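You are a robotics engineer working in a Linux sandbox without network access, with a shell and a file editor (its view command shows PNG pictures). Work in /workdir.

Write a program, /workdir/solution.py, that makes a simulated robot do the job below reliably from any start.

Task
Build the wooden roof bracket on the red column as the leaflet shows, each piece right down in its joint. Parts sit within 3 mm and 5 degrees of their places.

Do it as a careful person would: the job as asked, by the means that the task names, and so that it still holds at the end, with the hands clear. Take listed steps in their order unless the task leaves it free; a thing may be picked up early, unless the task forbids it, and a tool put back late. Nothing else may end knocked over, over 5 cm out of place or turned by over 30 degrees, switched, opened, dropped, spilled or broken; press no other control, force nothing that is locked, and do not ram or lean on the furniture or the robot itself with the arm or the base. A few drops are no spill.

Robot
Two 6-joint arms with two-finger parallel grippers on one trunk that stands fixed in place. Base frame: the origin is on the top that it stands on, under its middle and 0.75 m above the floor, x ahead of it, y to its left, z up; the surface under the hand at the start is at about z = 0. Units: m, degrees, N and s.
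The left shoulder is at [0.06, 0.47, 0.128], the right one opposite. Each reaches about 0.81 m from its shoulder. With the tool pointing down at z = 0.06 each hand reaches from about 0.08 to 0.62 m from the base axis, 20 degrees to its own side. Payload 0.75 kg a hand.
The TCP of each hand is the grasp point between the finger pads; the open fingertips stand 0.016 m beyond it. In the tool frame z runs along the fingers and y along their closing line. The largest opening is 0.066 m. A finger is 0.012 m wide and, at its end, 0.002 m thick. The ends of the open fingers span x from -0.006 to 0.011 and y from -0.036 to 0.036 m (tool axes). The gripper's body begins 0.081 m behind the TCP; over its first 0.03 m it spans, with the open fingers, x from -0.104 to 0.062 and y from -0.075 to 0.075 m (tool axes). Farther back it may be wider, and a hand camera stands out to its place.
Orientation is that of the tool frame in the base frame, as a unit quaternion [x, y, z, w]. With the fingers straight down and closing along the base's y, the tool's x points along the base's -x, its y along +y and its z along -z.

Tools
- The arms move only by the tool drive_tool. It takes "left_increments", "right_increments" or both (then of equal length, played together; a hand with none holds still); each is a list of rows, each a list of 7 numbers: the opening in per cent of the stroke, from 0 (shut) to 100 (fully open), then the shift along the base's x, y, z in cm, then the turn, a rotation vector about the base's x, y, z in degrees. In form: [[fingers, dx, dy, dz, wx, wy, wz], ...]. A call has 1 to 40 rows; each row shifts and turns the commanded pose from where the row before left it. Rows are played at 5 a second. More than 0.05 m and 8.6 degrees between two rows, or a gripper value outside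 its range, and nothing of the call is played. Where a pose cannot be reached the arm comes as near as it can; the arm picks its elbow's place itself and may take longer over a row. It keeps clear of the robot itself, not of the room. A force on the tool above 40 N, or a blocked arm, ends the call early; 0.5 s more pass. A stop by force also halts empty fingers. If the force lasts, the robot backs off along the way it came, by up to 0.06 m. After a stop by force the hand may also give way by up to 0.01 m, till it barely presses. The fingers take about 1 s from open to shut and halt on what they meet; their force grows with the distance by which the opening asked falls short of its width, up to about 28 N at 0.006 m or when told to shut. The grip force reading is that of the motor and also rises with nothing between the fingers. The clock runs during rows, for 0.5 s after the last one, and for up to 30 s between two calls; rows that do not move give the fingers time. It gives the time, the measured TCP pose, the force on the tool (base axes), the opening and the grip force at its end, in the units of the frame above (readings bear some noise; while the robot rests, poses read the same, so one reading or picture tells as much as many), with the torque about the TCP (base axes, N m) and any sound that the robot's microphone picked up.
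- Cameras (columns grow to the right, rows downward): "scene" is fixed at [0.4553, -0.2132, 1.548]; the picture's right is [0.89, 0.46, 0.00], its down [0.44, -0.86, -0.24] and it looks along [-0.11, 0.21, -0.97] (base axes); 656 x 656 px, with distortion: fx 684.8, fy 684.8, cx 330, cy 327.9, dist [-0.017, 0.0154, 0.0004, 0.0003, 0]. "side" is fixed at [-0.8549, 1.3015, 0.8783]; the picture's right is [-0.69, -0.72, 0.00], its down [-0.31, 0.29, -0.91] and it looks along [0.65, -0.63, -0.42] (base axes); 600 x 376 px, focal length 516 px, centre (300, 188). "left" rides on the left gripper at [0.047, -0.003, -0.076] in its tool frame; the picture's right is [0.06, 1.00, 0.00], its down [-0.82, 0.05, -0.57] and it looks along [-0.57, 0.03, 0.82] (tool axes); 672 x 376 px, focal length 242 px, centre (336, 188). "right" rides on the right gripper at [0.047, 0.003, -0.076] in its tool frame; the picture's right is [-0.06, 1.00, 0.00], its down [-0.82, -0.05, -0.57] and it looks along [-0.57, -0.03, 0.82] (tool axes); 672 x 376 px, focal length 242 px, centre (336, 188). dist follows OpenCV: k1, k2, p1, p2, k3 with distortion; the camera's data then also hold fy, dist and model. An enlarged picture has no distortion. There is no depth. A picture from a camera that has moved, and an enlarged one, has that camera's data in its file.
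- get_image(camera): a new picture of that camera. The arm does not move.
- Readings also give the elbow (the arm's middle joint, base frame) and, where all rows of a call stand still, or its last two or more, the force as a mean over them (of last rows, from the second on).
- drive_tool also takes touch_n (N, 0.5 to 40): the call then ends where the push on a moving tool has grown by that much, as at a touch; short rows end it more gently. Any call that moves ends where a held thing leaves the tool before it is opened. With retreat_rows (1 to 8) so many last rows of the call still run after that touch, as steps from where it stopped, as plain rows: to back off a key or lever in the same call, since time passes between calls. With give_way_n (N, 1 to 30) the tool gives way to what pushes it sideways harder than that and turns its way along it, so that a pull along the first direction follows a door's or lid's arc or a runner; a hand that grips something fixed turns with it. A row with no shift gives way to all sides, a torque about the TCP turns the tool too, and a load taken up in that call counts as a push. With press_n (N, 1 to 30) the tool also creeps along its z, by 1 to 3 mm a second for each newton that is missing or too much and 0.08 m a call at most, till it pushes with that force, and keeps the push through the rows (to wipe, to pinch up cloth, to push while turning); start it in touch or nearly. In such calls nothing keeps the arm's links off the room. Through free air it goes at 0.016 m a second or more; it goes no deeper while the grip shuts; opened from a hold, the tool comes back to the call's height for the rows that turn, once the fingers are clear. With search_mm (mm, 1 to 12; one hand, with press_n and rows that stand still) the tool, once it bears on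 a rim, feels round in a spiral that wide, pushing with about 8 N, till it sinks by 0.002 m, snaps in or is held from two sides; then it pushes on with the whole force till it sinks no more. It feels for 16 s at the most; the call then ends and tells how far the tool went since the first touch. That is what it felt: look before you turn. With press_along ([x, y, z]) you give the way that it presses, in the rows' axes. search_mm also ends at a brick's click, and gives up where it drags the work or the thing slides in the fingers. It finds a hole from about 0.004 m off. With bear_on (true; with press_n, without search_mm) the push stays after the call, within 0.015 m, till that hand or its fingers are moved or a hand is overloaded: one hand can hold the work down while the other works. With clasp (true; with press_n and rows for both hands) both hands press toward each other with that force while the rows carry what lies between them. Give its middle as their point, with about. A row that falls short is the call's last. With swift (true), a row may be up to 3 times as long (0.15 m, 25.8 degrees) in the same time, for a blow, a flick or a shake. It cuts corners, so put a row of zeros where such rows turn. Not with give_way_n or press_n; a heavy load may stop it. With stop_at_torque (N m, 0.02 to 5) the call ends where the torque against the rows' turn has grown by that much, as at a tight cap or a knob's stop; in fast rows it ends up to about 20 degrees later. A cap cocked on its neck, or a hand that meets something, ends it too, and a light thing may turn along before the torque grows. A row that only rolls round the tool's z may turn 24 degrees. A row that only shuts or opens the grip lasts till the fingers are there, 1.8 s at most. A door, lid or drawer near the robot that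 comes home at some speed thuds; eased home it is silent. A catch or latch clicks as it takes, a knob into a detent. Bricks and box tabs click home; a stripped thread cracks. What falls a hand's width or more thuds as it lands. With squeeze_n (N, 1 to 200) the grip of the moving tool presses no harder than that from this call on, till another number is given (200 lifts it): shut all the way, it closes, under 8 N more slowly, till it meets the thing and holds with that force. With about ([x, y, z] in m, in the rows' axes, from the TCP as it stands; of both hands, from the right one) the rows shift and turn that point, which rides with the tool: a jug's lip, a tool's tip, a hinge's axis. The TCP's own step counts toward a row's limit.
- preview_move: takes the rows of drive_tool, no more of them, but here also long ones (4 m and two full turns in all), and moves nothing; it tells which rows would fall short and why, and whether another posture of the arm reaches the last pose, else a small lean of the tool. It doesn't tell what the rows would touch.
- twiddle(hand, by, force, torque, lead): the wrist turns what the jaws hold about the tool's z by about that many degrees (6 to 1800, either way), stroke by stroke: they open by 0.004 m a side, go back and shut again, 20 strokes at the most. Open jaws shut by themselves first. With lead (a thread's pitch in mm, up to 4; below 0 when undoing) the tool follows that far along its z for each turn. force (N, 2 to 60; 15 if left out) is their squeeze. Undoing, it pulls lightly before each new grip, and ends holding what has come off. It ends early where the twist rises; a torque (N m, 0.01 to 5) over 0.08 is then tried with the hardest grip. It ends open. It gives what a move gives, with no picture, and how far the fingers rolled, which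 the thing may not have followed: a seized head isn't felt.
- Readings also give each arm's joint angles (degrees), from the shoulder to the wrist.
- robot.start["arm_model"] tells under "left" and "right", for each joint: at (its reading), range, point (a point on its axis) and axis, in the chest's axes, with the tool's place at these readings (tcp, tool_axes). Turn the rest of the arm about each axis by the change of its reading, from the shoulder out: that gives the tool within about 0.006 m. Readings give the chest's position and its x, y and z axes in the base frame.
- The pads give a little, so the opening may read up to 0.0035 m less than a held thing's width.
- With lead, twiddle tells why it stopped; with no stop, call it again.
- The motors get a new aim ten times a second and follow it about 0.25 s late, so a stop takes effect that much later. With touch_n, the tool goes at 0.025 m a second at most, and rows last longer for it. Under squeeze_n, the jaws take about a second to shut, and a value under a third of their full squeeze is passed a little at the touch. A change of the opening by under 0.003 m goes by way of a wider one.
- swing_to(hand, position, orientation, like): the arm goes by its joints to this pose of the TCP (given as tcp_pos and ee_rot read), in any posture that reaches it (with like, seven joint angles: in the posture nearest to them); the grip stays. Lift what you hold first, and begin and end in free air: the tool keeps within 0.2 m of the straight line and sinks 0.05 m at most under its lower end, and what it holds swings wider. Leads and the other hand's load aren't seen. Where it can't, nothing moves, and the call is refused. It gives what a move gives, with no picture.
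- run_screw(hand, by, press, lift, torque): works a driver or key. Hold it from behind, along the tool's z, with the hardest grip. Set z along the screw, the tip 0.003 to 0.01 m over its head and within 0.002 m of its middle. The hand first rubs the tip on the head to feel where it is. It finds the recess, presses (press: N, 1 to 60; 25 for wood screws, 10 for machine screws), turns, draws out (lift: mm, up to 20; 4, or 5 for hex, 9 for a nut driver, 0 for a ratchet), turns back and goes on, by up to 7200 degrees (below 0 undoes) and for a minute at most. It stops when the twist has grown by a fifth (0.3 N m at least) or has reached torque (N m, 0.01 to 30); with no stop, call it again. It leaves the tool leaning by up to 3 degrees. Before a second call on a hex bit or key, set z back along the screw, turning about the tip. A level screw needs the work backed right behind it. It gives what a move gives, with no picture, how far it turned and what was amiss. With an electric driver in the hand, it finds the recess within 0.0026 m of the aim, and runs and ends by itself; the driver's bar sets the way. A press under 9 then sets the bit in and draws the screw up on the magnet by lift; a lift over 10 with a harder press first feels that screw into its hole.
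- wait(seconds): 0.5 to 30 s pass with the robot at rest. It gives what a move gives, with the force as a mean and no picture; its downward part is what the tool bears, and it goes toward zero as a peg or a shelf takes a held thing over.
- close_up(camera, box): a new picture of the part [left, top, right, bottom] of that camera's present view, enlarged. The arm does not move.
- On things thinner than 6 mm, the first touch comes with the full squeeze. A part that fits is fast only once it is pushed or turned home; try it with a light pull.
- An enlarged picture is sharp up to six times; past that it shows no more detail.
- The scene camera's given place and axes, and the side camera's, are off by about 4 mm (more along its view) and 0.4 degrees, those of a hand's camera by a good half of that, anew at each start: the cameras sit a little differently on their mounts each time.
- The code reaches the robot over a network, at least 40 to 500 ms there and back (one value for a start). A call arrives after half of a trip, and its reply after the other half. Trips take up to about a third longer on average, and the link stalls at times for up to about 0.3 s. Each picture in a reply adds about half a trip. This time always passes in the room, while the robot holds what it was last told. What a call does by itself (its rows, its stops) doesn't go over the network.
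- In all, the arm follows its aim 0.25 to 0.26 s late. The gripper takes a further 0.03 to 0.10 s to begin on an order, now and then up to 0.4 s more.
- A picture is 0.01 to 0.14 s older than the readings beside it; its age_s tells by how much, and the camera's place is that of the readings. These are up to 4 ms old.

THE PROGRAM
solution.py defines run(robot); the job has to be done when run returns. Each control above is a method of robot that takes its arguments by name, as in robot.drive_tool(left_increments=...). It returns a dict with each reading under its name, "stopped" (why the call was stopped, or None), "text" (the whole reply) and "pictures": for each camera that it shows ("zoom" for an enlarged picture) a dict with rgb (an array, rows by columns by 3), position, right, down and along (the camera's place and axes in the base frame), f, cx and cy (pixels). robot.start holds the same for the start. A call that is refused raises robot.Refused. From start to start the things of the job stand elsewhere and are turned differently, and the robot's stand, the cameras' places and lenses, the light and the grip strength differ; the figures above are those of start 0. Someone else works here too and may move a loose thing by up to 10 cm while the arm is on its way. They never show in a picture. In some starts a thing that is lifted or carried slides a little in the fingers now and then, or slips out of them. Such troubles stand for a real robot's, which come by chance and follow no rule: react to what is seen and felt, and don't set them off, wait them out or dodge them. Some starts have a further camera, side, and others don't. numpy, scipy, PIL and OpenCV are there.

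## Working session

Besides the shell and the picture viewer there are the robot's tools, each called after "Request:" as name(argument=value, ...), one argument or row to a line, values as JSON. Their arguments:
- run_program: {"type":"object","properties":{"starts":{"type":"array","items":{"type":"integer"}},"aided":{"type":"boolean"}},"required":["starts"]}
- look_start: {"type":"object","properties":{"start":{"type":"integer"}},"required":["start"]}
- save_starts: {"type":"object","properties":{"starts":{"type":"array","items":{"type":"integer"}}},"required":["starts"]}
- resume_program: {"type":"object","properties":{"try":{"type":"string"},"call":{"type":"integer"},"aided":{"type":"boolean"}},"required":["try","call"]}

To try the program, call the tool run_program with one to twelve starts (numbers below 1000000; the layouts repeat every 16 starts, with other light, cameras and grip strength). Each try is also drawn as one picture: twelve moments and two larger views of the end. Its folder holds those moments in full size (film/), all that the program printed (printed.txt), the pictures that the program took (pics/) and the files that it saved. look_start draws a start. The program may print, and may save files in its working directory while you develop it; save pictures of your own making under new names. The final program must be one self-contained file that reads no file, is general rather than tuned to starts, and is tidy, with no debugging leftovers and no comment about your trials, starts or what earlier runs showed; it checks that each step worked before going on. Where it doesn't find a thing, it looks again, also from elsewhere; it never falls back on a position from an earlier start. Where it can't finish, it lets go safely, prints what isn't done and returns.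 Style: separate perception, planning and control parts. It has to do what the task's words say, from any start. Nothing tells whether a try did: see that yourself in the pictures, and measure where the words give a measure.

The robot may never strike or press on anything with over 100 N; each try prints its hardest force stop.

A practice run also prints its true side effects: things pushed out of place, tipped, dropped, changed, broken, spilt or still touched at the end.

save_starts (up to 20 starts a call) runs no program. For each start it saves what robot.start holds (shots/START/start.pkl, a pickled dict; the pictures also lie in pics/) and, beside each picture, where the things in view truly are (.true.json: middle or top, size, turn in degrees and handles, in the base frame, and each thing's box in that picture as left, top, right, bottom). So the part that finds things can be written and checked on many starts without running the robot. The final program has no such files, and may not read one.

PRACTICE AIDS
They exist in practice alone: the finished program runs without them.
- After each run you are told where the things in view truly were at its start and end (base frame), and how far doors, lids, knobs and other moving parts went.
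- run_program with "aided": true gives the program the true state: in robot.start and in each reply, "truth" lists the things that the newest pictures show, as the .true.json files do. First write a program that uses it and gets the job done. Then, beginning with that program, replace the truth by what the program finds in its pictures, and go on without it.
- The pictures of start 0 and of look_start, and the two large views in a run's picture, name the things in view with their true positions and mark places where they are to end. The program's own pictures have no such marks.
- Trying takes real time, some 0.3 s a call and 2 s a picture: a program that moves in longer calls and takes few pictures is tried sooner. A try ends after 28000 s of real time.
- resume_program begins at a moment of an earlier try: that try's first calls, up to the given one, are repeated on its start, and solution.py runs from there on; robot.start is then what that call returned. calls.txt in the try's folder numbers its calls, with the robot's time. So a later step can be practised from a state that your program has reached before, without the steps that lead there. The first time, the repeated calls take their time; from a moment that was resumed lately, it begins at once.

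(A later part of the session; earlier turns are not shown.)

```bash
cd /workdir; cat src/a_geometry.py src/b_parts.py src/c_model.py
```

```text
"""Builds the wooden roof bracket on the red column.

Parts of this file:
  geometry    rigid motions, and solid models of the pieces and of the hand
  perception  finds the pieces in pictures and fits their models to the edges seen there
  planning    chooses arm, grasp, viewpoint and path, clear of everything known
  control     moves the arms, makes up for their friction, and works through the leaflet

Lengths are in metres and angles in radians, unless a name or a comment says otherwise.
"""
import itertools
from collections import Counter
from contextlib import suppress
from dataclasses import dataclass
from functools import cached_property

import cv2
import numpy as np
from scipy.linalg import block_diag
from scipy.spatial import ConvexHull
from scipy.spatial.transform import Rotation

# =============================================================================================
# Geometry
# =============================================================================================

MM = 0.001
DEG = np.pi / 180
UP = np.array([0.0, 0.0, 1.0])
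norm = np.linalg.norm


def rot_x(angle):
    c, s = np.cos(angle), np.sin(angle)
    return np.array([[1, 0, 0], [0, c, -s], [0, s, c]])


def rot_y(angle):
    c, s = np.cos(angle), np.sin(angle)
    return np.array([[c, 0, s], [0, 1, 0], [-s, 0, c]])


def rot_z(angle):
    c, s = np.cos(angle), np.sin(angle)
    return np.array([[c, -s, 0], [s, c, 0], [0, 0, 1]])


def to_matrix(turn):
    return cv2.Rodrigues(np.asarray(turn, float))[0]


def to_turn(matrix):
    return Rotation.from_matrix(matrix).as_rotvec()


def pose(place=(0, 0, 0), axes=None):
    result = np.eye(4)
    result[:3, 3] = place
    if axes is not None:
        result[:3, :3] = axes
    return result


def inverse(frame):
    return pose(-frame[:3, :3].T @ frame[:3, 3], frame[:3, :3].T)


def apply(frame, points):
    return np.asarray(points) @ frame[:3, :3].T + frame[:3, 3]


def shifted(frame, shift):
    return pose(frame[:3, 3] + shift, frame[:3, :3])


def nudged(frame, step):
    """The frame after a shift step[:3] and a turn step[3:], both in its own axes."""
    return frame @ pose(step[:3], to_matrix(step[3:]))


def step_between(first, second):
    """The step for which nudged(first, step) is second."""
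    between = inverse(first) @ second
    return np.r_[between[:3, 3], to_turn(between[:3, :3])]


def tolerances(shift_mm, turn_degrees):
    return np.r_[np.array(shift_mm) * MM, np.array(turn_degrees) * DEG]


def yaw_of(frame):
    return np.arctan2(frame[1, 0], frame[0, 0])


def tilt_of(frame):
    return np.arccos(np.clip(frame[2, 2], -1, 1))


def wrap(angle, period=2 * np.pi):
    return (angle + period / 2) % period - period / 2


def unit(vectors):
    return vectors / np.maximum(norm(vectors, axis=-1, keepdims=True), 1e-12)


NEUTRAL, WOOD, GREEN, BLUE, RED, STONE, BLACK = range(7)


class Solid:
    """A union of convex lumps, each of one colour, with points sampled along its edges."""

    def __init__(self, lumps, spacing=0.7 * MM):
        self.lumps = [np.asarray(corners, float) for corners, _ in lumps]
        self.colours = np.array([colour for _, colour in lumps])
        hulls = [ConvexHull(corners) for corners in self.lumps]
        planes = [np.unique(np.round(hull.equations, 7), axis=0) for hull in hulls]
        self.planes = np.tile([0.0, 0.0, 0.0, -1.0], (len(planes), max(map(len, planes)), 1))
        for padded, own in zip(self.planes, planes):
            padded[:len(own)] = own
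        self.corners = np.vstack(self.lumps)
        self.low, self.high = self.corners.min(0), self.corners.max(0)
        self.middle = (self.low + self.high) / 2
        self.radius = norm(self.corners - self.middle, axis=1).max()
        self.spacing = spacing
        if spacing:
            self._sample_edges(hulls)

    def gap(self, points):
        """About how far each point is outside the solid; negative inside."""
        return (self.planes[..., :3] @ points.T + self.planes[..., 3:]).max(1).min(0)

    def cast(self, origin, rays):
        """For each ray: how many of its lengths lie before the solid, and the colour met."""
        rate = self.planes[..., :3] @ rays.T
        height = self.planes @ np.r_[origin, 1]
        crossing = -height[..., None] / np.where(np.abs(rate) < 1e-12, 1e-12, rate)
        enter = np.where(rate <= -1e-12, crossing, 0.0).max(1)
        leave = np.where(rate > -1e-12, crossing, np.inf).min(1)
        depth = np.where(enter < leave, enter, np.inf)
        return depth.min(0), self.colours[depth.argmin(0)]

    @cached_property
    def skin(self):
        """Points all over the surface, the closer together the thinner the lump."""
        points = []
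        for corners in self.lumps:
            hull = ConvexHull(corners)
            spacing = np.clip(hull.volume ** (1 / 3) / 3.5, 3.5 * MM, 16 * MM)
            dense = [corners]
            for triangle in corners[hull.simplices]:
                count = int(2 * norm(triangle - np.roll(triangle, 1, axis=0), axis=1).max() / spacing) + 1
                shares = [(i, j, count - i - j) for i in range(count + 1) for j in range(count + 1 - i)]
                dense.append(np.array(shares) / count @ triangle)
            dense = np.vstack(dense)
            points += [corners, dense[np.unique(np.round(dense / spacing), axis=0, return_index=True)[1]]]
        return np.vstack(points)

    def _sample_edges(self, hulls):
        rows = []
        for hull, colour in zip(hulls, self.colours):
            for facet, neighbours in enumerate(hull.neighbors):
                for corner, other in enumerate(neighbours):
                    faces = hull.equations[[facet, other], :3]
                    if other < facet or faces[0] @ faces[1] > 0.9999:
                        continue
                    start, end = hull.points[np.delete(hull.simplices[facet], corner)]
                    count = max(1, int(norm(end - start) / self.spacing))
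                    points = start + np.outer((np.arange(count) + 0.5) / count, end - start)
                    common = np.r_[unit(end - start), faces.ravel(), colour, len(rows)]
                    rows.append(np.c_[points, np.tile(common, (count, 1)), np.arange(count)])
        rows = np.vstack(rows)
        points, first, second = rows[:, :3], rows[:, 6:9], rows[:, 9:12]
        cosine = np.sum(first * second, axis=1, keepdims=True)
        outside = np.ones(len(rows), bool)
        for this, that in ((first, second), (second, first)):
            over_face = points + 2e-5 * this - 2e-4 * unit(that - cosine * this)
            past_edge = points - 1e-5 * this + 2e-4 * unit(that - cosine * this)
            outside &= (self.gap(over_face) > 0) & (self.gap(past_edge) > 0)
        rows = rows[outside]
        self.points, self.tangents = rows[:, :3], rows[:, 3:6]
        self.faces = rows[:, 6:12].reshape(-1, 2, 3)
        self.edge_colours, self.edge_ids, self.edge_ranks = rows[:, 12:].astype(int).T


class Body:
    """A frame, perhaps carried by another and perhaps with a shape."""

    def __init__(self, local, solid=None, carrier=None):
        self.local, self.solid, self.carrier = local.copy(), solid, carrier

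    @property
    def world(self):
        return self.local if self.carrier is None else self.carrier.world @ self.local

    @property
    def middle(self):
        return apply(self.world, self.solid.middle)

    def chain(self):
        return [self] + (self.carrier.chain() if self.carrier else [])

    def hand_to(self, carrier):
        """Changes the carrier and keeps the pose."""
        self.local = self.world if carrier is None else inverse(carrier.world) @ self.world
        self.carrier = carrier


def snapshot(bodies):
    """A function that puts these bodies back to where they are now."""
    kept = {body: body.local.copy() for body in bodies}

    def restore():
        for body, local in kept.items():
            body.local = local.copy()
    return restore


def square(side, z, x=0.0):
    return [(x + i * side / 2, j * side / 2, z) for i in (-1, 1) for j in (-1, 1)]


def ring(radius, z, count=32):
    angles = np.arange(count) * 2 * np.pi / count
    return [(radius * np.cos(angle), radius * np.sin(angle), z) for angle in angles]


def box(xs, ys, zs):
    return list(itertools.product(xs, ys, zs))


def solid_from_mm(lumps, **options):
    return Solid([(np.array(corners) * MM, colour) for corners, colour in lumps], **options)
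from a_geometry import *

# ---------------------------------------------------------------------------------------------
# The pieces, in millimetres: origin in the middle of the underside, x along the slot or the bar
# ---------------------------------------------------------------------------------------------

HALF_SLOT, CHAMFER = 8.4, 1.35


def peg(side, low, high, x=0.0):
    return square(side, low, x) + square(side, high - 1.25, x) + square(side - 2.5, high, x), WOOD


def small_block():
    lumps = [(square(21, 0) + square(28, 8) + square(28, 12), WOOD)]
    for y in (-1, 1):
        lumps.append((box((-14, 14), (y * HALF_SLOT, y * 14), (12, 20 - CHAMFER))
                      + box((-14, 14), (y * (HALF_SLOT + CHAMFER), y * 14), [20]), WOOD))
    return solid_from_mm(lumps)


def large_block():
    lumps = [(square(42, 0) + square(56, 14) + square(56, 21), WOOD)]
    wide, narrow = np.array([HALF_SLOT, 28]), np.array([HALF_SLOT + CHAMFER, 28])
    for x, y in itertools.product((-1, 1), repeat=2):
        lumps.append((box(x * wide, y * wide, (21, 33 - CHAMFER)) + box(x * narrow, y * narrow, [33]), WOOD))
    return solid_from_mm(lumps)


def bar(colour, half, pegs):
    """A green bar is notched from above, a blue one from below."""
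    if pegs:
        profile = [(half - 26, 0), (half - 15, 2), (half - 6, 6.5), (half, 13), (half, 22)]
    else:
        profile = [(half - 12, 0), (half, 9), (half, 14), (half - 8, 22)]
    if colour == GREEN:
        profile += [(HALF_SLOT, 0), (HALF_SLOT, 22 - CHAMFER), (HALF_SLOT + CHAMFER, 22)]
    else:
        profile += [(HALF_SLOT + CHAMFER, 0), (HALF_SLOT, CHAMFER), (HALF_SLOT, 22)]
    sides = (-7.95, 7.95)
    lumps = [([(end * x, y, z) for x, z in profile for y in sides], colour) for end in (-1, 1)]
    lumps.append((box((-HALF_SLOT, HALF_SLOT), sides, (0, 11) if colour == GREEN else (11, 22)), colour))
    return solid_from_mm(lumps + [peg(8, 22, 28, end * (half - 11)) for end in (-1, 1) if pegs])


def tray_rim(length, width):
    x, y = length / 2, width / 2
    walls = [((i * x, i * (x - 3.5)), (-y, y)) for i in (-1, 1)] + [((-x, x), (j * y, j * (y - 3.5))) for j in (-1, 1)]
    return solid_from_mm([(box(xs, ys, (0, 12)), NEUTRAL) for xs, ys in walls], spacing=None)


def column():
    return solid_from_mm([(square(128.6, 0) + square(128.6, 19.3), STONE),
                          (ring(35.3, 19.3) + ring(35.3, 26) + ring(24, 31.7), STONE),
                          (ring(22, 32) + ring(22, 79.2) + ring(19.45, 85), RED), peg(16, 85, 94)])


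@dataclass(eq=False)
class Kind:
    name: str
    solid: Solid
    colour: int
    symmetry: int        # in how many turns about its z it looks the same
    toppled: tuple = ()  # the turns that lay it on its other faces
    grips: tuple = ()    # where the pads may go: x and z (mm), the hand's heading (degrees), and a cost

    @property
    def width(self):
        return 2 * self.solid.high[1]

    @property
    def is_bar(self):
        return self.solid.high[0] > 2 * self.width

    @property
    def core(self):
        """The middle of its body, without pegs."""
        return 11 * MM * UP if self.is_bar else self.solid.middle

    def alike(self, frame):
        """The poses in which it looks as it does in this one."""
        return [frame @ pose(axes=rot_z(2 * np.pi * turn / self.symmetry)) for turn in range(self.symmetry)]

    def rests(self, toppled):
        """Its poses on a surface at z = 0, with its middle over the origin."""
        turns = (np.eye(3),) + (self.toppled if toppled else ())
        return [pose(np.r_[-(turn @ self.solid.middle)[:2], -(self.solid.corners @ turn[2]).min()], turn)
                for turn in turns]


class Piece(Body):
    def __init__(self, kind, local):
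        super().__init__(local, kind.solid)
        self.kind = kind


ROLLED = (rot_x(90 * DEG), rot_x(180 * DEG))
COLUMN = Kind('column', column(), RED, 4)
LARGE = Kind('large block', large_block(), WOOD, 4, ROLLED + (rot_x(63.4 * DEG),), [(0, 16, 0, 0.0)])
SMALL = Kind('small block', small_block(), WOOD, 2, ROLLED + (rot_x(66.4 * DEG), rot_y(90 * DEG), rot_y(66.4 * DEG)),
             [(0, 13.5, 0, 0.0), (0, 17, 0, 0.8), (0, 20.5, 0, 2.5), (0, 11.5, 90, 1.5)])
BARS = [[Kind(name.format(word), bar(colour, half, pegs), colour, 2, ROLLED,
              [(end * x, 12, 0, x / 120 + 0.4 * (end > 0)) for x in spots for end in (-1, 1)])
         for word, colour in (('green', GREEN), ('blue', BLUE))]
        for name, half, pegs, spots in (('short {} arm', 62, True, (43,)), ('long {} arm', 100, True, (23, 80)),
                                        ('{} beam', 122, False, (28, 55)))]

TRAYS = (tray_rim(280.5, 300.5), tray_rim(250, 250))
TRAY_FLOOR = 4 * MM

# The leaflet is an A3 sheet that leans back; its origin is in the middle of its lower edge.
SHEET = np.array([(0, 210, 0), (0, -210, 0), (148, -210, 257), (148, 210, 257)]) * MM
LEAFLET = Solid([(np.vstack([SHEET, SHEET[:2] + [185 * MM, 0, 0]]), NEUTRAL)], spacing=None)


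# ---------------------------------------------------------------------------------------------
# The robot, in millimetres; the hand in the tool's axes, a finger with its origin on its pad
# ---------------------------------------------------------------------------------------------

def finger_tip(side):
    return box((-1.3, 8.6), (0, side * 1.7), [15.2]) + box((-11.8, 14.6), (side * 2.8, side * 15), [-14.8])


def finger(side):
    root = box((-11.8, 14.6), (0, side * 15), [-14.8]) + box((-23, 28), (0, side * 22), (-40, -54))
    return [(finger_tip(side), BLACK), (root, BLACK), (box((-19, 21), (0, side * 22), (-54, -80)), BLACK)]


def hulk(*lumps):
    """A solid that is only to be kept clear of."""
    return solid_from_mm([(corners, BLACK) for corners in lumps], spacing=None)


STROKE = 66 * MM
PAD = np.array([3, 0, 8]) * MM  # the point between the pads that bears on a piece
FINGERS = {side: solid_from_mm(finger(side), spacing=None) for side in (-1, 1)}
PALM = hulk(box((-28, 28), (-75, 75), (-79, -108)), box((20, 63), (-13, 13), (-70, -100)),
            box((-107, -92), (-25, 25), (-98, -128)) + box((-74, -25), (-25, 25), (-112, -146)),
            box((-38, 38), (-36, 36), (-108, -245)))
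LINK = hulk(box((-35, 35), (-40, 40), (-30, 310)))
ARM_BASE = hulk(ring(105, 0, 8) + ring(105, 25, 8), ring(72, 0, 8) + ring(72, 150, 8))
ARM_BASE_ROOM = hulk(ring(105, 0, 16) + ring(105, 65, 16) + ring(72, 90, 16), ring(72, 0, 16) + ring(72, 150, 16))
POLE = hulk(ring(45, 0, 8) + ring(36, 70, 8), ring(20, 50, 8) + [(x - 160, y, z) for x, y, z in ring(20, 610, 8)])
< truncated lines 377-381 >
...ort *

# =============================================================================================
# Model: what is known of the arms and of the work
# =============================================================================================

SIDES = ('left', 'right')
WAIST, SHOULDER = 0, 1
MIRRORED = (True, False, False, True, False, True)  # the joints that the left arm counts the other way round

# Maps of the table have one cell for each point of AREA.
AREA_LOW, AREA_HIGH = np.array([-0.06, -0.62]), np.array([0.74, 0.82])
CELL = 2 * MM
AREA = np.stack(np.meshgrid(*(np.arange(a, b, CELL) for a, b in zip(AREA_LOW, AREA_HIGH)), indexing='ij'), axis=-1)


def to_cells(points):
    return (np.asarray(points)[..., :2] - AREA_LOW) / CELL


def tool_pose(place, heading, lean=0.0):
    """The fingers point down, leaning towards the heading, with the camera behind them."""
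    return pose(place, rot_z(heading) @ rot_y(np.pi - lean))


class Kinematics:
    """Six joints: waist, shoulder, elbow, forearm roll, wrist pitch and wrist roll."""

    def __init__(self, start, side):
        model = start['arm_model'][side]
        shoulder, elbow, wrist = np.array(model['point'])[[1, 3, 5]]
        self.shoulder = shoulder + start['chest position']
        self.lengths = norm([elbow - shoulder, wrist - elbow, model['tcp'] - wrist], axis=1)
        outward = np.cross(model['axis'][1], UP)
        self.crank = np.arctan2((elbow - shoulder) @ outward, (elbow - shoulder) @ UP) - model['at'][1] * DEG
        self.limits = np.delete(model['range'], 2, axis=0) * DEG + [5 * DEG, -5 * DEG]
        self.limits[2, 0] = self.crank + 15 * DEG
        self.limits[4, 0] = 12 * DEG

    def frames(self, joints):
        """The frames of upper arm, forearm and tool, each with z along it."""
        waist = rot_z(joints[0])
        upper = pose(self.shoulder, waist @ rot_y(joints[1] + self.crank))
        fore = pose(self.shoulder + upper[:3, 2] * self.lengths[0], waist @ rot_y(joints[1] + joints[2]))
        axes = fore[:3, :3] @ rot_z(joints[3]) @ rot_y(joints[4]) @ rot_z(joints[5])
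        return upper, fore, pose(fore[:3, 3] + fore[:3, 2] * self.lengths[1] + axes[:, 2] * self.lengths[2], axes)

    def tool(self, joints):
        return self.frames(joints)[2]

    def joints(self, tool):
        """The joint angles that come nearest to this pose of the tool."""
        upper, fore, hand = self.lengths
        wrist = tool[:3, 3] - tool[:3, 2] * hand - self.shoulder
        span = np.clip(norm(wrist), 0.05, upper + fore - 1e-6)
        waist, line = np.arctan2(wrist[1], wrist[0]), np.arctan2(norm(wrist[:2]), wrist[2])
        first = line - np.arccos((upper ** 2 + span ** 2 - fore ** 2) / (2 * upper * span))
        second = line + np.arccos((fore ** 2 + span ** 2 - upper ** 2) / (2 * fore * span))
        rest = (rot_z(waist) @ rot_y(second)).T @ tool[:3, :3]
        return np.array([waist, first - self.crank, second - first + self.crank, np.arctan2(rest[1, 2], rest[0, 2]),
                         np.arccos(np.clip(rest[2, 2], -1, 1)), np.arctan2(rest[2, 1], -rest[2, 0])])

    def leeway(self, joints):
        """How far the joints are from their limits, and the wrist from the waist's axis; negative out of reach."""
        radius = self.lengths[:2] @ np.sin([joints[1] + self.crank, joints[1] + joints[2]])
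        return min((joints - self.limits[:, 0]).min(), (self.limits[:, 1] - joints).min(), 4 * (radius - 0.11))

    def jacobian(self, joints, point):
        """Shift of a point on the tool, and the tool's turn, for each joint (base axes)."""
        upper, fore, tool = self.frames(joints)
        wrist = tool[:3, 3] - tool[:3, 2] * self.lengths[2]
        axes = np.array([UP, upper[:3, 1], upper[:3, 1], fore[:3, 2],
                         fore[:3, :3] @ rot_z(joints[3])[:, 1], tool[:3, 2]])
        pivots = np.array([self.shoulder, self.shoulder, fore[:3, 3], wrist, wrist, wrist])
        return np.c_[np.cross(axes, point - pivots), axes].T


def camera_pose(data):
    axes = np.column_stack([data['right'], data['down'], data['along']])
    return pose(data['position'], Rotation.from_matrix(axes).as_matrix())


class Hand:
    """One arm. Its tool truly is off the readings by a drift and a twist, which the looks find."""

    def __init__(self, start, side):
        self.side, self.kinematics = side, Kinematics(start, side)
        self.outward = 1 if side == 'left' else -1
        self.drift, self.twist, self.sightings = np.zeros(3), np.zeros(3), []
        self.tool = Body(np.eye(4))
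        self.fingers = {sign: Body(np.eye(4), solid, self.tool) for sign, solid in FINGERS.items()}
        self.palm = Body(np.eye(4), PALM, self.tool)
        self.links = [Body(np.eye(4), LINK), Body(np.eye(4), LINK)]
        self.base = Body(pose(self.kinematics.shoulder * [1, 1, 0]), ARM_BASE)
        self.held = None
        self.setbacks = 0   # since it took that piece
        self.failures = []  # postures in which something did not work
        self.read(start)
        axes = Rotation.from_matrix(np.transpose(start['arm_model'][side]['tool_axes'])).as_matrix()
        self.mount = inverse(pose(self.reading[:3, 3], axes)) @ camera_pose(start['pictures'][side])
        self.camera = Body(self.mount, carrier=self.tool)

    @property
    def bodies(self):
        return [*self.fingers.values(), self.palm, *self.links]

    def read(self, reply):
        self.opening = reply[self.side + '_grip_width']
        self.angles = np.delete(reply[self.side + '_joint angles'], 2) * DEG * np.where(MIRRORED, -self.outward, 1)
        for sign, body in self.fingers.items():
            body.local = pose((0, sign * self.opening / 2, 0))
        self.stand_at(pose(reply[self.side + '_tcp_pos'], Rotation.from_quat(reply[self.side + '_ee_rot']).as_matrix()))

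    def stand_at(self, reading):
        self.reading, self.joints = reading, self.kinematics.joints(reading)
        self.tool.local = self.corrected(reading)
        self.links[0].local, self.links[1].local, _ = self.kinematics.frames(self.joints)

    def corrected(self, reading):
        return pose(reading[:3, 3] + self.drift, reading[:3, :3] @ to_matrix(self.twist))

    def tool_at(self, joints):
        return self.corrected(self.kinematics.tool(joints))

    def joints_for(self, tool):
        return self.kinematics.joints(pose(tool[:3, 3] - self.drift, tool[:3, :3] @ to_matrix(-self.twist)))

    def note_sighting(self):
        """Takes drift and twist from the tool's fitted pose."""
        self.drift = self.tool.local[:3, 3] - self.reading[:3, 3]
        self.twist = to_turn(self.reading[:3, :3].T @ self.tool.local[:3, :3])
        self.sightings = [(joints, error) for joints, error in self.sightings if norm(joints - self.joints) > 0.15]
        self.sightings.append((self.joints, np.r_[self.drift, self.twist]))

    def excess(self):
        """The level motion that takes the tool back to within what an arm can be off its readings."""
        place = self.tool.local[:3, 3]
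        shift, yaw = (place - self.reading[:3, 3]) * [1, 1, 0], yaw_of(self.tool.local @ inverse(self.reading))
        shift *= max(0.0, 1 - 18 * MM / max(norm(shift), MM))
        return pose(place - shift, rot_z(np.clip(yaw, -6 * DEG, 6 * DEG) - yaw)) @ pose(-place)

    def recall(self, joints):
        """Takes drift and twist from the sightings in postures like this one."""
        postures, errors = map(np.array, zip(*self.sightings or [(joints, np.zeros(6))]))
        weights = 1 / (0.3 + norm((postures - joints) * [2, 2, 2, 1, 1, 0.5], axis=1)) ** 3
        self.drift, self.twist = np.split(np.average(errors, axis=0, weights=weights), 2)
        self.stand_at(self.reading)

    def take(self, piece):
        """The closing fingers have centred the piece and turned two of its faces flush with them."""
        piece.hand_to(self.tool)
        axes = piece.local[:3, :3]
        across = axes[:, np.abs(axes[1]).argmax()]
        turn = Rotation.align_vectors([[0, np.sign(across[1]), 0]], [across])[0].as_matrix()
        pivot = apply(piece.local, np.clip(apply(inverse(piece.local), PAD), piece.solid.low, piece.solid.high))
        piece.local = pose(pivot, turn) @ pose(-pivot) @ piece.local
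        piece.local[1, 3] -= apply(piece.local, piece.kind.core)[1]
        self.held, self.setbacks = piece, 0

    def give_up(self):
        piece, self.held = self.held, None
        piece.hand_to(None)
        return piece


@dataclass(eq=False)
class Seat:
    """The place of one piece in the bracket."""
    kind: Kind
    nominal: np.ndarray          # its pose in the column's frame
    carrier: 'Seat' = None       # the seat that it moves with
    guides: tuple = ()           # the seats whose pieces it has to meet
    gates: tuple = ()            # how high above its place it enters a joint
    play: np.ndarray = None      # how far it may stray along and about its axes
    lead: float = 0.0            # how far along x it is best aimed off: a push there tips the bracket towards it
    piece: Piece = None

    @property
    def home(self):
        return inverse(self.carrier.nominal) @ self.nominal


def leaflet_seats():
    """The column's seat, then those of the pieces in the leaflet's order. Green lies along x."""
    column = Seat(COLUMN, np.eye(4))
    large = Seat(LARGE, pose(85 * MM * UP), column, (column,), (9 * MM,), tolerances((0.25, 0.25, 0.1), (1, 1, 1.5)))
    seats, under, carriers = [column, large], (large,), (large, large)
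    for tier, kinds in enumerate(BARS):
        level, ears = (106 + 34 * tier) * MM, 8 * MM if tier else 12 * MM
        play = tolerances((1.2, 0.35, 0.1), (1, 0.15, 0.5))
        green = Seat(kinds[0], pose(level * UP), carriers[0], under, (ears,), play)
        blue = Seat(kinds[1], pose(level * UP, rot_z(90 * DEG)), carriers[1], under + (green,) * len(under),
                    (22 * MM, max(ears, 11 * MM)), play)
        carriers = (green, blue)
        under = tuple(Seat(SMALL, arm.nominal @ pose((end * (arm.kind.solid.high[0] - 11 * MM), 0, 22 * MM)),
                           arm, (arm,), (6 * MM,), tolerances((0.25, 0.25, 0.1), (0.15, 0.15, 2)), end * 0.4 * MM)
                      for arm in carriers for end in (-1, 1) if kinds is not BARS[-1])
        seats += carriers + under
    return seats


class Site:
    """The hands, the bracket as far as it stands, and the pieces that lie about."""

    def __init__(self, start):
        self.hands = [Hand(start, side) for side in SIDES]
        self.seats = leaflet_seats()
        self.loose = []
        self.leaflet = None
        self.trays = []
        self.located = False  # whether the column's place is known
        self.fixtures = [Body(np.eye(4), POLE)] + [hand.base for hand in self.hands]
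        self.rough = np.ones(AREA.shape[:2], np.float32)  # 0 where the table was seen to be bare and even

    @property
    def column(self):
        return self.seats[0].piece

    @property
    def built(self):
        return [seat.piece for seat in self.seats if seat.piece]

    @property
    def held(self):
        return [hand.held for hand in self.hands if hand.held]

    @property
    def empty(self):
        return [seat for seat in self.seats if not seat.piece]

    @property
    def depth(self):
        """How far ahead the table is known to be open."""
        return apply(self.leaflet.world, LEAFLET.corners)[:, 0].max() + 15 * MM if self.leaflet else 0.66

    def seat_for(self, kind):
        """The next seat if it takes this kind, or else the last one that does."""
        return next(seat for seat in self.empty[:1] + self.empty[::-1] if seat.kind is kind)

    def target(self, seat):
        """Where a seat's piece belongs, given where its guides really are. A slot does not guide it lengthwise."""
        if not all(guide.piece for guide in seat.guides):
            return self.column.world @ seat.nominal
        guess, rows, offsets = seat.carrier.piece.world @ seat.home, [], []
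        for guide in seat.guides:
            place = inverse(seat.nominal) @ guide.nominal
            marks = np.array(box(*[(-8 * MM, 8 * MM)] * 3)) + (*place[:2, 3], seat.gates[-1])
            strayed = apply(inverse(guess) @ guide.piece.world @ inverse(place), marks) - marks
            for axis in place[:3, :3].T[guide.kind is SMALL:]:
                rows.append(np.c_[np.tile(axis, (len(marks), 1)), np.cross(marks, axis)])
                offsets.append(strayed @ axis)
        return nudged(guess, np.linalg.lstsq(np.vstack(rows), np.concatenate(offsets), rcond=None)[0])

    def vacate(self, seat):
        """Takes a piece out of the model of the bracket, with all that rests on it, and gives these pieces."""
        pieces = [piece for above in self.seats if above.piece and seat in above.guides for piece in self.vacate(above)]
        if seat.piece:
            seat.piece.hand_to(None)
            pieces.append(seat.piece)
            seat.piece = None
        return pieces

    def uppermost(self):
        """The seats of the pieces on which nothing rests."""
        filled = [seat for seat in self.seats[1:] if seat.piece]
        return [seat for seat in filled if not any(seat in above.guides for above in filled)]

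    def resting(self, piece):
        """A loose piece's pose, made level on the table or in a tray if it is nearly that."""
        if tilt_of(piece.world) > 4 * DEG or piece.world[2, 3] > 12 * MM:
            return piece.world
        inside = any(np.all(np.abs(apply(inverse(tray.world), piece.middle)) < [*tray.solid.high[:2], np.inf])
                     for tray in self.trays)
        return pose(np.r_[piece.world[:2, 3], TRAY_FLOOR * inside], rot_z(yaw_of(piece.world)))

    def other(self, hand):
        return self.hands[1 - self.hands.index(hand)]

    def missing(self):
        """The kinds of the pieces that are still needed and whose places are not known."""
        needed = Counter(seat.kind for seat in self.seats if not (seat.piece if seat.carrier else self.located))
        return needed - Counter(piece.kind for piece in self.loose + self.held)

    def lacking(self):
        """The kind of thing, if any, that has to be found before the work can go on."""
        kind = self.empty[0].kind if self.located else COLUMN
        return None if any(piece.kind is kind for piece in self.loose + self.held) else kind

    def workspace(self):
        """The cells of the table from which a hand could take a piece."""
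        nearest = np.min([norm(AREA - hand.base.world[:2, 3], axis=2) for hand in self.hands], axis=0)
        inside = np.all((AREA > (0.0, -0.6)) & (AREA < (self.depth - 0.04, 0.76)), axis=2)
        return inside & (nearest > 0.12) & (nearest < 0.68) & (norm(AREA, axis=2) > 0.06)

    def screens(self):
        """What may hide the pieces."""
        return self.fixtures + [body for hand in self.hands for body in hand.bodies]
```

```bash
cd /workdir; cat src/g_planner.py
```

```text
from f_eyes import *

# =============================================================================================
# Planning
# =============================================================================================

LEANS = np.array([-24, -12, 0, 10, 20, 30, 40]) * DEG
STANDOFF = 55 * MM                 # how far from a piece the hand stops to look
WIDE_STANDOFF = 85 * MM            # the same, for a piece in the other hand
MARGIN = 32 * MM                   # the room kept on the way from place to place
RELAY_COST = 6.0                   # of putting a piece down and taking it up again


def finger_skin(opening):
    return np.vstack([solid.skin + (0, sign * opening / 2, 0) for sign, solid in FINGERS.items()])


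class Obstacles:
    """All that one hand has to keep clear of: now, or when the turn of a later seat has come."""

    def __init__(self, site, hand, without=(), other_hand=False, by=None, give=0.0):
        other = site.other(hand)
        to_come = [Body(site.target(seat), seat.kind.solid) for seat in site.empty[:site.empty.index(by) if by else 0]]
        bounds = [Body(np.eye(4), OUTSKIRTS), Body(pose((site.depth, 0, 0)), WALL)]
        berths = dict.fromkeys(site.built + to_come + bounds, 0.0) | dict.fromkeys(site.loose, -give)
        berths |= dict.fromkeys(site.trays, -min(give, 2 * MM))
        berths |= dict.fromkeys(filter(None, [site.leaflet] + (other.bodies + [other.held]) * other_hand), 15 * MM)
        for body in site.fixtures:  # the robot keeps away from itself, going by its readings
            berths[Body(shifted(body.world, hand.drift), POLE if body.solid is POLE else ARM_BASE_ROOM)] = 15 * MM - give
        self.hand = hand
        self.items = [(body.solid, inverse(body.world), berth) for body, berth in berths.items() if body not in without]
        corners = [apply(inverse(back), solid.corners) for solid, back, _ in self.items]
        self.lows, self.highs = np.array([c.min(0) for c in corners]), np.array([c.max(0) for c in corners])

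    def room_round(self, points, enough):
        """How far the points are from everything, up to enough."""
        low, high = points.min(0) - enough - 15 * MM, points.max(0) + enough + 15 * MM
        for index in np.nonzero(np.all((self.lows < high) & (self.highs > low), axis=1))[0]:
            solid, back, berth = self.items[index]
            local, reach = apply(back, points), max(enough, 0) + berth
            near = local[np.all((local > solid.low - reach) & (local < solid.high + reach), axis=1)]
            if len(near):
                enough = min(enough, solid.gap(near).min() - berth)
        return enough

    def room(self, joints, enough, opening=None, with_held=True):
        """How far the arm is from everything at these joint angles, up to enough."""
        hand = self.hand
        _, forearm, reading = hand.kinematics.frames(joints)
        tool, fingers = hand.corrected(reading), finger_skin(hand.opening if opening is None else opening)
        clouds = [apply(tool, fingers), apply(tool, PALM.skin), apply(forearm, LINK.skin[::2])]
        if with_held and hand.held:
            clouds.append(apply(tool @ hand.held.local, hand.held.solid.skin))
        for cloud in clouds:
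            enough = self.room_round(cloud, min(enough, cloud[:, 2].min() + 4 * MM))
        return enough


# ---------------------------------------------------------------------------------------------
# Postures and paths
# ---------------------------------------------------------------------------------------------

def strain(hand, joints):
    """How awkward a posture is; infinite if it is out of reach."""
    leeway = hand.kinematics.leeway(joints)
    if leeway < 0:
        return np.inf
    reach = norm(hand.kinematics.tool(joints)[:2, 3] - hand.kinematics.shoulder[:2])
    tried = sum(2 * np.exp(-(norm(joints - failed) / 0.3) ** 2) for failed in hand.failures)
    return 0.1 / (leeway + 0.05) + 2 * reach ** 2 + 0.05 * joints[3] ** 2 + 0.03 * joints[5] ** 2 + tried


def swung_up(hand, joints, height):
    """The posture with the tool so much higher, by the shoulder alone."""
    joints = joints.copy()
    level = hand.kinematics.tool(joints)[2, 3] + height
    for _ in range(3):
        place = hand.kinematics.tool(joints)[:3, 3]
        joints[SHOULDER] += (level - place[2]) / min(-0.1, hand.kinematics.jacobian(joints, place)[2, SHOULDER])
    return joints


def lifted(hand, joints, height):
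    """The posture with the tool straight above where it is, or as near to that as the arm reaches."""
    straight = hand.joints_for(shifted(hand.tool_at(joints), height * UP))
    return straight if hand.kinematics.leeway(straight) > 0 else swung_up(hand, joints, height)


def standing_off(tool, distance=STANDOFF):
    return tool @ pose(-distance * UP)


def drawn_in(hand, heading, height=0.27):
    """A posture with the hand high and near its own shoulder."""
    return hand.kinematics.joints(tool_pose(hand.base.world[:3, 3] + rot_z(heading) @ (0.3, 0, height), heading))


def way_out(obstacles, joints):
    """Short steps, each to where there is most room, that lead out of a tight spot."""
    hand, route = obstacles.hand, [joints]
    steps = [0.03 * UP] + [rot_z(heading) @ (0.025, 0, 0.012) for heading in np.arange(8) * 45 * DEG]
    while len(route) < 7 and obstacles.room(route[-1], MARGIN) < MARGIN:
        options = [hand.joints_for(shifted(hand.tool_at(route[-1]), step)) for step in steps]
        options = [each for each in options if hand.kinematics.leeway(each) > 0] + [swung_up(hand, route[-1], 0.03)]
        route.append(max(options, key=lambda each: obstacles.room(each, 2 * MARGIN)))
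    return route[1:]


def length_of(*route):
    """About how far the hand goes through these postures."""
    return norm(np.diff(route, axis=0) * (0.55, 0.55, 0.45, 0.2, 0.25, 0.13), axis=1).sum()


def grow_route(is_open, starts, goals):
    """Lets two trees of routes grow towards random postures and towards each other, till they meet."""
    random = np.random.default_rng(0)
    for turn in range(400):
        ends = (starts[0][0], goals[0][0])
        aim = random.normal(random.uniform(np.min(ends, 0), np.max(ends, 0)), np.array([25, 20, 25, 25, 25, 30]) * DEG)
        tips = []
        for tree in (starts, goals)[::(-1) ** turn]:
            route = min(tree, key=lambda each: length_of(each[-1], aim))
            for step in np.linspace(route[-1], aim, int(length_of(route[-1], aim) / 0.06) + 2)[1:]:
                if not is_open(route[-1], step):
                    break
                route = route + [step]
                tree.append(route)
            aim = route[-1]
            tips.append(route)
        if np.allclose(tips[0][-1], tips[1][-1]):
            whole = (tips[0] + tips[1][::-1])[::(-1) ** turn]
            route = [0]
            while route[-1] < len(whole) - 1:
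                later = range(len(whole) - 1, route[-1] + 1, -1)
                route.append(next((index for index in later if is_open(whole[route[-1]], whole[index])), route[-1] + 1))
            return [whole[index] for index in route]
    return None


def plan_path(site, hand, goal, thorough=False):
    """Joint angles that lead to the goal, or None. The room kept grows with the distance from a tight end."""
    obstacles, start = Obstacles(site, hand, other_hand=True), hand.joints
    ends = [(hand.tool_at(joints)[:3, 3], obstacles.room(joints, MARGIN) - 3 * MM) for joints in (start, goal)]
    if ends[1][1] < 0:
        return None
    least_leeway = min(-3 * DEG, hand.kinematics.leeway(start) - DEG)
    growth, verdicts = 0.1 if thorough else 0.2, {}

    def is_free(joints):
        place = hand.tool_at(joints)[:3, 3]
        need = min(MARGIN, *(room + growth * norm(place - end) for end, room in ends))
        return hand.kinematics.leeway(joints) > least_leeway and obstacles.room(joints, need) >= need

    def is_open(first, second):
        key = (first.tobytes(), second.tobytes())
        if key not in verdicts:
            shares = np.linspace(1, 0, int(length_of(first, second) / 0.015) + 1, endpoint=False)
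            verdicts[key] = all(is_free(first + share * (second - first)) for share in np.r_[shares[::4], shares])
        return verdicts[key]

    def climbs(end):
        """Open routes from an end up into free air."""
        firsts = [[end, lifted(hand, end, 0.04)], [end, *way_out(obstacles, end)]]
        routes = [[end]] + firsts + [first + [rise(hand, first[-1], height)] for first in firsts
                                     for rise in (swung_up, lifted) for height in (0.07, 0.16)]
        return [route for route in routes if all(itertools.starmap(is_open, zip(route, route[1:])))]

    ups, downs = climbs(start), climbs(goal)
    inward = [[np.r_[drawn_in(hand, end[WAIST], 0.3)[:5], end[5]]] for end in (start, goal)]
    for middles in ([[]], inward + [inward[0] + inward[1]]):
        routes = [up + middle + down[::-1] for up in ups for middle in middles for down in downs]
        for route in sorted(routes, key=lambda each: length_of(*each)):
            if all(itertools.starmap(is_open, zip(route, route[1:]))):
                return route
    return grow_route(is_open, ups, downs) if thorough else None


# ---------------------------------------------------------------------------------------------
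# Grasps
# ---------------------------------------------------------------------------------------------

@dataclass
class Manner:
    """How the hand comes at a piece."""
    cost: float
    spare: float         # by how much the fingers are wider open than the piece
    askew: bool = False  # whether it may come turned against a block's faces
    give: float = 0.0    # how far it may nudge the neighbours

    def opening(self, kind, hold):
        return min(2 * np.abs(between_fingers(kind, hold)[:, 1]).max() + self.spare, STROKE)


EASY, NARROW = Manner(0.0, 18 * MM), Manner(2.0, 11 * MM)
MANNERS = (EASY, NARROW, Manner(7.0, 14 * MM, True), Manner(12.0, 8 * MM, give=3 * MM),
           Manner(16.0, 11 * MM, True, 6 * MM), Manner(25.0, 7 * MM, give=8 * MM))


def between_fingers(kind, hold):
    """The points of a piece that are beside the fingertips, in the tool's frame."""
    points = apply(inverse(hold), kind.solid.skin)
    return points[np.abs(points[:, 0] - PAD[0]) < 16 * MM]


def holds(kind):
    """The ways to hold a piece: the tool's pose in its frame, and a cost."""
    for (x, z, heading, cost), lean in itertools.product(kind.grips, LEANS):
        axes = tool_pose((0, 0, 0), heading * DEG, lean)[:3, :3]
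        yield pose(np.array([x, 0, z]) * MM - axes @ PAD, axes), cost + 1.2 * (lean - 5 * DEG) ** 2


def odd_holds(piece):
    """More ways to hold a piece that has toppled, each with a cost."""
    kind = piece.kind
    closings = (rot_x(90 * DEG), rot_x(-90 * DEG)) if kind.is_bar else (rot_z(90 * DEG),)
    for closing, pitch, x in itertools.product((np.eye(3), *closings), np.arange(0, 360, 15) * DEG,
                                               {grip[0] for grip in kind.grips}):
        axes = closing @ rot_y(pitch)
        downward = -piece.world[2, :3] @ axes[:, 2]
        if tilt_of(piece.world) > 10 * DEG and downward > 0.6:
            yield pose(kind.core + (x * MM, 0, 0) - axes @ (PAD + 3.5 * MM * UP), axes), 4 * (1 - downward) + abs(x) / 120


def askew(hold):
    """Ways to come at a block that is hemmed in; the closing fingers turn it into about this hold."""
    pad, heading = apply(hold, PAD), np.cross(hold[:3, 1], UP)
    for yaw, roll, slide in itertools.product((0, -14, 14, -27, 27), (0, -12, 12), (0, -6, 6)):
        if abs(yaw) < 20 or not slide:
            turn = rot_z(yaw * DEG) @ to_matrix(roll * DEG * heading)
            yield (pose(pad + slide * MM * turn @ heading, turn) @ pose(-pad) @ hold,
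                   0.07 * abs(yaw) + 0.2 * abs(roll) + 0.08 * abs(slide))


@dataclass
class Reach:
    """A hand with a piece at some place: the cost, the piece's pose, and the tool's pose in the piece's frame."""
    cost: float
    hand: Hand = None
    frame: np.ndarray = None
    hold: np.ndarray = None
    piece: Piece = None
    manner: Manner = None

    def __bool__(self):
        return bool(np.isfinite(self.cost))

    def __lt__(self, other):
        return self.cost < other.cost


def best_reach(obstacles, kind, frame, hold, manner=EASY, gate=None):
    """The best of the ways in which a hand can have this hold on a piece: on the table, or under a gate."""
    hand, best, opening = obstacles.hand, Reach(np.inf), manner.opening(kind, hold)
    for turned in kind.alike(frame):
        tool = turned @ hold
        joints = hand.joints_for(tool)
        cost = strain(hand, joints)
        if cost < best.cost:
            before = hand.joints_for(shifted(tool, gate * UP) if gate else standing_off(tool))
            before = swung_up(hand, before, 40 * MM) if gate else before
            cost = max(cost, strain(hand, before))
        if cost < best.cost:
            room = obstacles.room(joints, 12 * MM, opening, with_held=False)
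            for later in np.linspace(joints, before, 3)[1:] if room > 1.5 * MM else ():
                room = min(room, obstacles.room(later, 16 * MM, opening, with_held=False) - 4 * MM)
            if room > 1.5 * MM:
                best = min(best, Reach(cost + 3 * MM / room, hand, turned, hold))
    return best


def delivery(obstacles, target, seat, hold):
    """How a hand can bring a piece to its seat. It must not hold it by an edge, and has to see the joint."""
    by_edge = np.any(np.abs(apply(hold, PAD)[:2]) > seat.kind.solid.high[:2] - 5 * MM)
    _, down, ahead = apply(inverse(hold @ obstacles.hand.camera.local), -45 * MM * UP)
    if by_edge or abs(down) > 0.75 * ahead:
        return Reach(np.inf)
    return best_reach(obstacles, seat.kind, target, hold, gate=seat.gates[0])


def plan_delivery(site, hand, seat):
    return delivery(Obstacles(site, hand), site.target(seat), seat, inverse(hand.held.local))


def deliveries(site, seat):
    """For each hand and each hold: how it can bring a piece to the seat."""
    options, target = [], site.target(seat)
    for hand in site.hands:
        obstacles = Obstacles(site, hand, by=seat)
        for hold, cost in holds(seat.kind):
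            reach = delivery(obstacles, target, seat, hold)
            options.append(Reach(reach.cost + cost, hand, reach.frame, hold))
    return options


def best_pick(site, seat, pieces):
    """Which of these pieces to take for the seat, by which hand and how; it may have to be taken anew on the way."""
    onward, options = deliveries(site, seat), []
    for manner, piece, hand in itertools.product(MANNERS, pieces, site.hands):
        obstacles = Obstacles(site, hand, [piece], give=manner.give)
        base_cost = manner.cost + 8 * min(0.25, norm(piece.middle - site.column.middle))
        own = [each for each in onward if each.hand is hand and seat is site.empty[0]]
        for (hold, cost), direct in itertools.zip_longest([*holds(seat.kind), *odd_holds(piece)], own):
            cost = base_cost + (direct.cost if direct else RELAY_COST + cost + min(onward).cost)
            turned = manner.askew and seat.kind is SMALL
            options += [(Reach(cost + extra, hand, None, approach, piece, manner), obstacles, hold, bool(direct))
                        for approach, extra in (askew(hold) if turned else [(hold, 0.0)])]
    best, relays = Reach(np.inf), 0
    for option, obstacles, hold, direct in sorted(options, key=lambda each: each[0]):
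        if not option < best or relays > 20:
            break
        reach = best_reach(obstacles, seat.kind, option.piece.world, option.hold, option.manner)
        option.cost, option.frame = option.cost + reach.cost / 2, reach.frame
        if option < best:
            relays += not direct
            if (direct or plan_relay(site, option.hand, option.piece, hold, seat)
                    or plan_hand_over(site, option.hand, seat.kind, hold)):
                best = option
    return best


def is_at_risk(site, piece):
    """Whether the bracket will be in the way of taking this piece once the next seat is filled."""
    def trouble(by):
        for manner in MANNERS:
            cost = min(best_reach(obstacles, piece.kind, piece.world, hold, manner).cost + extra
                       for obstacles in (Obstacles(site, hand, [piece], by=by, give=manner.give) for hand in site.hands)
                       for hold, extra in holds(piece.kind))
            if np.isfinite(cost):
                return cost + manner.cost
        return np.inf

    if len(site.empty) < 2 or norm(piece.middle - site.column.middle) > 0.3:
        return False
    later = trouble(site.empty[1])
    return later > 3.5 and later > trouble(None) + 1


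def plan_pick(site):
    """The piece to take next: one that is about to be shut in, or else one for the next seat."""
    seat = site.empty[0]
    for piece in site.loose:
        if is_at_risk(site, piece) and (pick := best_pick(site, site.seat_for(piece.kind), [piece])):
            return pick
    return best_pick(site, seat, [piece for piece in site.loose if piece.kind is seat.kind])


def plan_relay(site, hand, piece, hold, seat):
    """Where to put a piece down so that it can be taken from there to the seat."""
    if apply(hold, np.vstack([finger_skin(STROKE), PALM.skin]))[:, 2].min() < 0:
        return Reach(np.inf)
    onward, kind = sorted(filter(None, deliveries(site, seat)))[:10], piece.kind
    obstacles = {each: Obstacles(site, each, [piece], by=seat) for each in site.hands}
    footprint = np.array(box(*(np.arange(-extent - 8 * MM, extent + 10 * MM, 4 * MM) for extent in kind.solid.high[:2]), [0]))
    spots = []
    for place in np.array(box(np.arange(0.12, 0.55, 0.03), np.arange(-0.42, 0.5, 0.03), [2 * MM])):
        far = sum((norm(place - each.base.world[:3, 3]) - 0.36) ** 2 for each in {hand} | {r.hand for r in onward[:1]})
        for yaw in np.arange(0, 2 * np.pi / kind.symmetry, 22.5 * DEG):
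            frame = pose(place, rot_z(yaw))
            cells = np.clip(to_cells(apply(frame, footprint)).astype(int), 0, np.array(site.rough.shape) - 1)
            spots.append((20 * far + 12 * site.rough[tuple(cells.T)].mean() ** 0.5, len(spots), frame))
    options = []
    for cost, _, frame in sorted(spots):
        if len(options) == 8:
            break
        if obstacles[hand].room_round(apply(frame, kind.solid.skin[::3]), 25 * MM) < 25 * MM:
            continue
        put = best_reach(obstacles[hand], kind, frame, hold)
        if put:
            again = min((best_reach(obstacles[each.hand], kind, frame, each.hold).cost / 2 + each.cost
                         for each in onward), default=0.0)
            if np.isfinite(again):
                options.append(Reach(cost + put.cost / 2 + again, hand, put.frame, hold))
    return min(options, default=Reach(np.inf))


def gap_between_hands(kind, first, second):
    """The room between two hands, each open, that come to these holds on one piece or leave them."""
    skin = np.vstack([finger_skin(NARROW.opening(kind, first)), PALM.skin])
    half, gaps = NARROW.opening(kind, second) / 2, []
    for backs in ((0, 0), (0.02, 0), (0.05, 0), (0, 0.02), (0, 0.05)):
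        points = apply(inverse(standing_off(second, backs[1])) @ standing_off(first, backs[0]), skin)
        gaps += [PALM.gap(points).min()] + [solid.gap(points - (0, sign * half, 0)).min() for sign, solid in FINGERS.items()]
    return min(gaps)


def plan_hand_over(site, giver, kind, hold):
    """Where in the air the other hand can take a piece over, by a hold in which it can be set down upright."""
    taker, matches = site.other(giver), []
    for (other, cost), turn in itertools.product(holds(kind), kind.alike(np.eye(4))):
        gap = gap_between_hands(kind, hold, turn @ other)
        if gap > 2 * MM:
            matches.append(Reach(cost + 15 * MM / min(gap, 20 * MM), taker, None, turn @ other))
    random, options = np.random.default_rng(0), []
    for _ in range(2500):
        frame = pose(random.uniform((0.2, -0.2, 0.22), (0.42, 0.2, 0.4)), Rotation.from_quat(random.normal(size=4)).as_matrix())
        giving = giver.joints_for(frame @ hold)
        for match in sorted(matches)[:8] if strain(giver, giving) < 2 else ():
            taking = [taker.joints_for(standing_off(frame @ match.hold, back)) for back in (0, WIDE_STANDOFF)]
            cost = match.cost + strain(giver, giving) + max(strain(taker, joints) for joints in taking)
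            options.append((Reach(cost, taker, frame, match.hold, manner=NARROW), giving, taking))
    obstacles = {hand: Obstacles(site, hand) for hand in site.hands}
    for option, giving, taking in sorted(options, key=lambda each: each[0]):
        if option and all(obstacles[hand].room(joints, MARGIN) >= MARGIN
                          for hand, joints in ((giver, giving), *((taker, joints) for joints in taking))):
            return option
    return Reach(np.inf)


# ---------------------------------------------------------------------------------------------
# Viewpoints
# ---------------------------------------------------------------------------------------------

def viewpoints(hand, spot, elevations, distances):
    """Postures in which the camera sees the spot clear of its own fingers, each with its heading."""
    for heading, elevation, distance in itertools.product(np.arange(0, 360, 15) * DEG, elevations, distances):
        axes = tool_pose((0, 0, 0), heading, 76 * DEG - elevation)[:3, :3]
        camera = spot + distance * rot_z(heading) @ (-np.cos(elevation), 0, np.sin(elevation))
        joints = hand.joints_for(pose(camera - axes @ hand.camera.local[:3, 3], axes))
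        if hand.kinematics.leeway(joints) > 3 * DEG:
            yield joints, heading, camera


def plan_watch(site, holder, seat):
    """Postures, the best first, from which the other hand sees both the held piece and its seat."""
    watcher, spot = site.other(holder), site.target(seat)[:3, 3]
    obstacles, bodies = Obstacles(site, watcher, other_hand=True), site.built + holder.bodies[:3] + [holder.held]
    edges = [np.vstack([apply(piece.world, piece.solid.points[::9]) for piece in group])
             for group in ([holder.held], {guide.piece for guide in seat.guides})]
    edges = [points[np.argsort(norm(points - spot, axis=1))[:150:3]] for points in edges]
    options = []
    for joints, heading, camera in viewpoints(watcher, spot + 8 * MM * UP, np.array([15, 27, 40]) * DEG, (0.2, 0.27, 0.35)):
        across = abs(np.cos(heading) * holder.tool.world[0, 1] + np.sin(heading) * holder.tool.world[1, 1])
        cost = (0.3 * strain(watcher, joints) + 5 * norm(camera - spot) + (1 - across)
                + 0.3 * min(1.0, norm(joints - watcher.joints)))
        options.append((cost, len(options), joints, camera))
    ranked = []
    for cost, number, joints, camera in sorted(options):
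        if len(ranked) < 30 and obstacles.room(joints, MARGIN + 8 * MM) >= MARGIN + 8 * MM:
            seen = [np.mean(first_hits(camera, points - camera, bodies)[0] > 0.995) for points in edges]
            ranked.append((cost + sum(0.5 / (share + 0.03) for share in seen), number, joints))
    return [joints for _, _, joints in sorted(ranked)]


def plan_search(site, interest, searched):
    """The spot most worth a look, and the hands and postures that show most round it, the best first."""
    worth = interest.astype(np.float32)
    for spot, _ in searched:
        worth *= 1 - 0.75 * np.exp(-(norm(AREA - spot[:2], axis=2) / 0.09) ** 2)
    worth = cv2.GaussianBlur(worth, (0, 0), 0.03 / CELL)
    spot = np.r_[AREA[np.unravel_index(worth.argmax(), worth.shape)], 0.0]
    weights = (interest * (norm(AREA - spot[:2], axis=2) < 0.14))[::4, ::4]
    points = np.c_[AREA[::4, ::4][weights > 0], np.full(np.sum(weights > 0), MID_LEVEL / 2)]
    weights = weights[weights > 0] / max(weights.sum(), 1e-9)
    options = []
    for hand in site.hands:
        obstacles = Obstacles(site, hand)
        for joints, _, camera in viewpoints(hand, spot, np.array([50, 65, 80]) * DEG, (0.27, 0.36)):
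            if obstacles.room(joints, MARGIN) >= MARGIN:
                tool = hand.tool_at(joints)
                fingers = [Body(tool @ pose((0, sign * STROKE / 2, 0)), solid) for sign, solid in FINGERS.items()]
                local = apply(inverse(tool @ hand.camera.local), points)
                seen = np.all(np.abs(local[:, :2]) < local[:, 2:] * (1.3, 0.7), axis=1)
                seen &= first_hits(camera, points - camera, site.fixtures + site.built + [site.leaflet] + fingers)[0] > 1
                tried = sum(np.exp(-(norm(camera - place) / 0.1) ** 2) for _, place in searched)
                cost = 0.3 * strain(hand, joints) + 5 * norm((camera - spot)[:2]) - 6 * weights @ seen + 2 * tried
                options.append((cost, len(options), hand, joints, camera))
    return spot, [option[2:] for option in sorted(options)]
```

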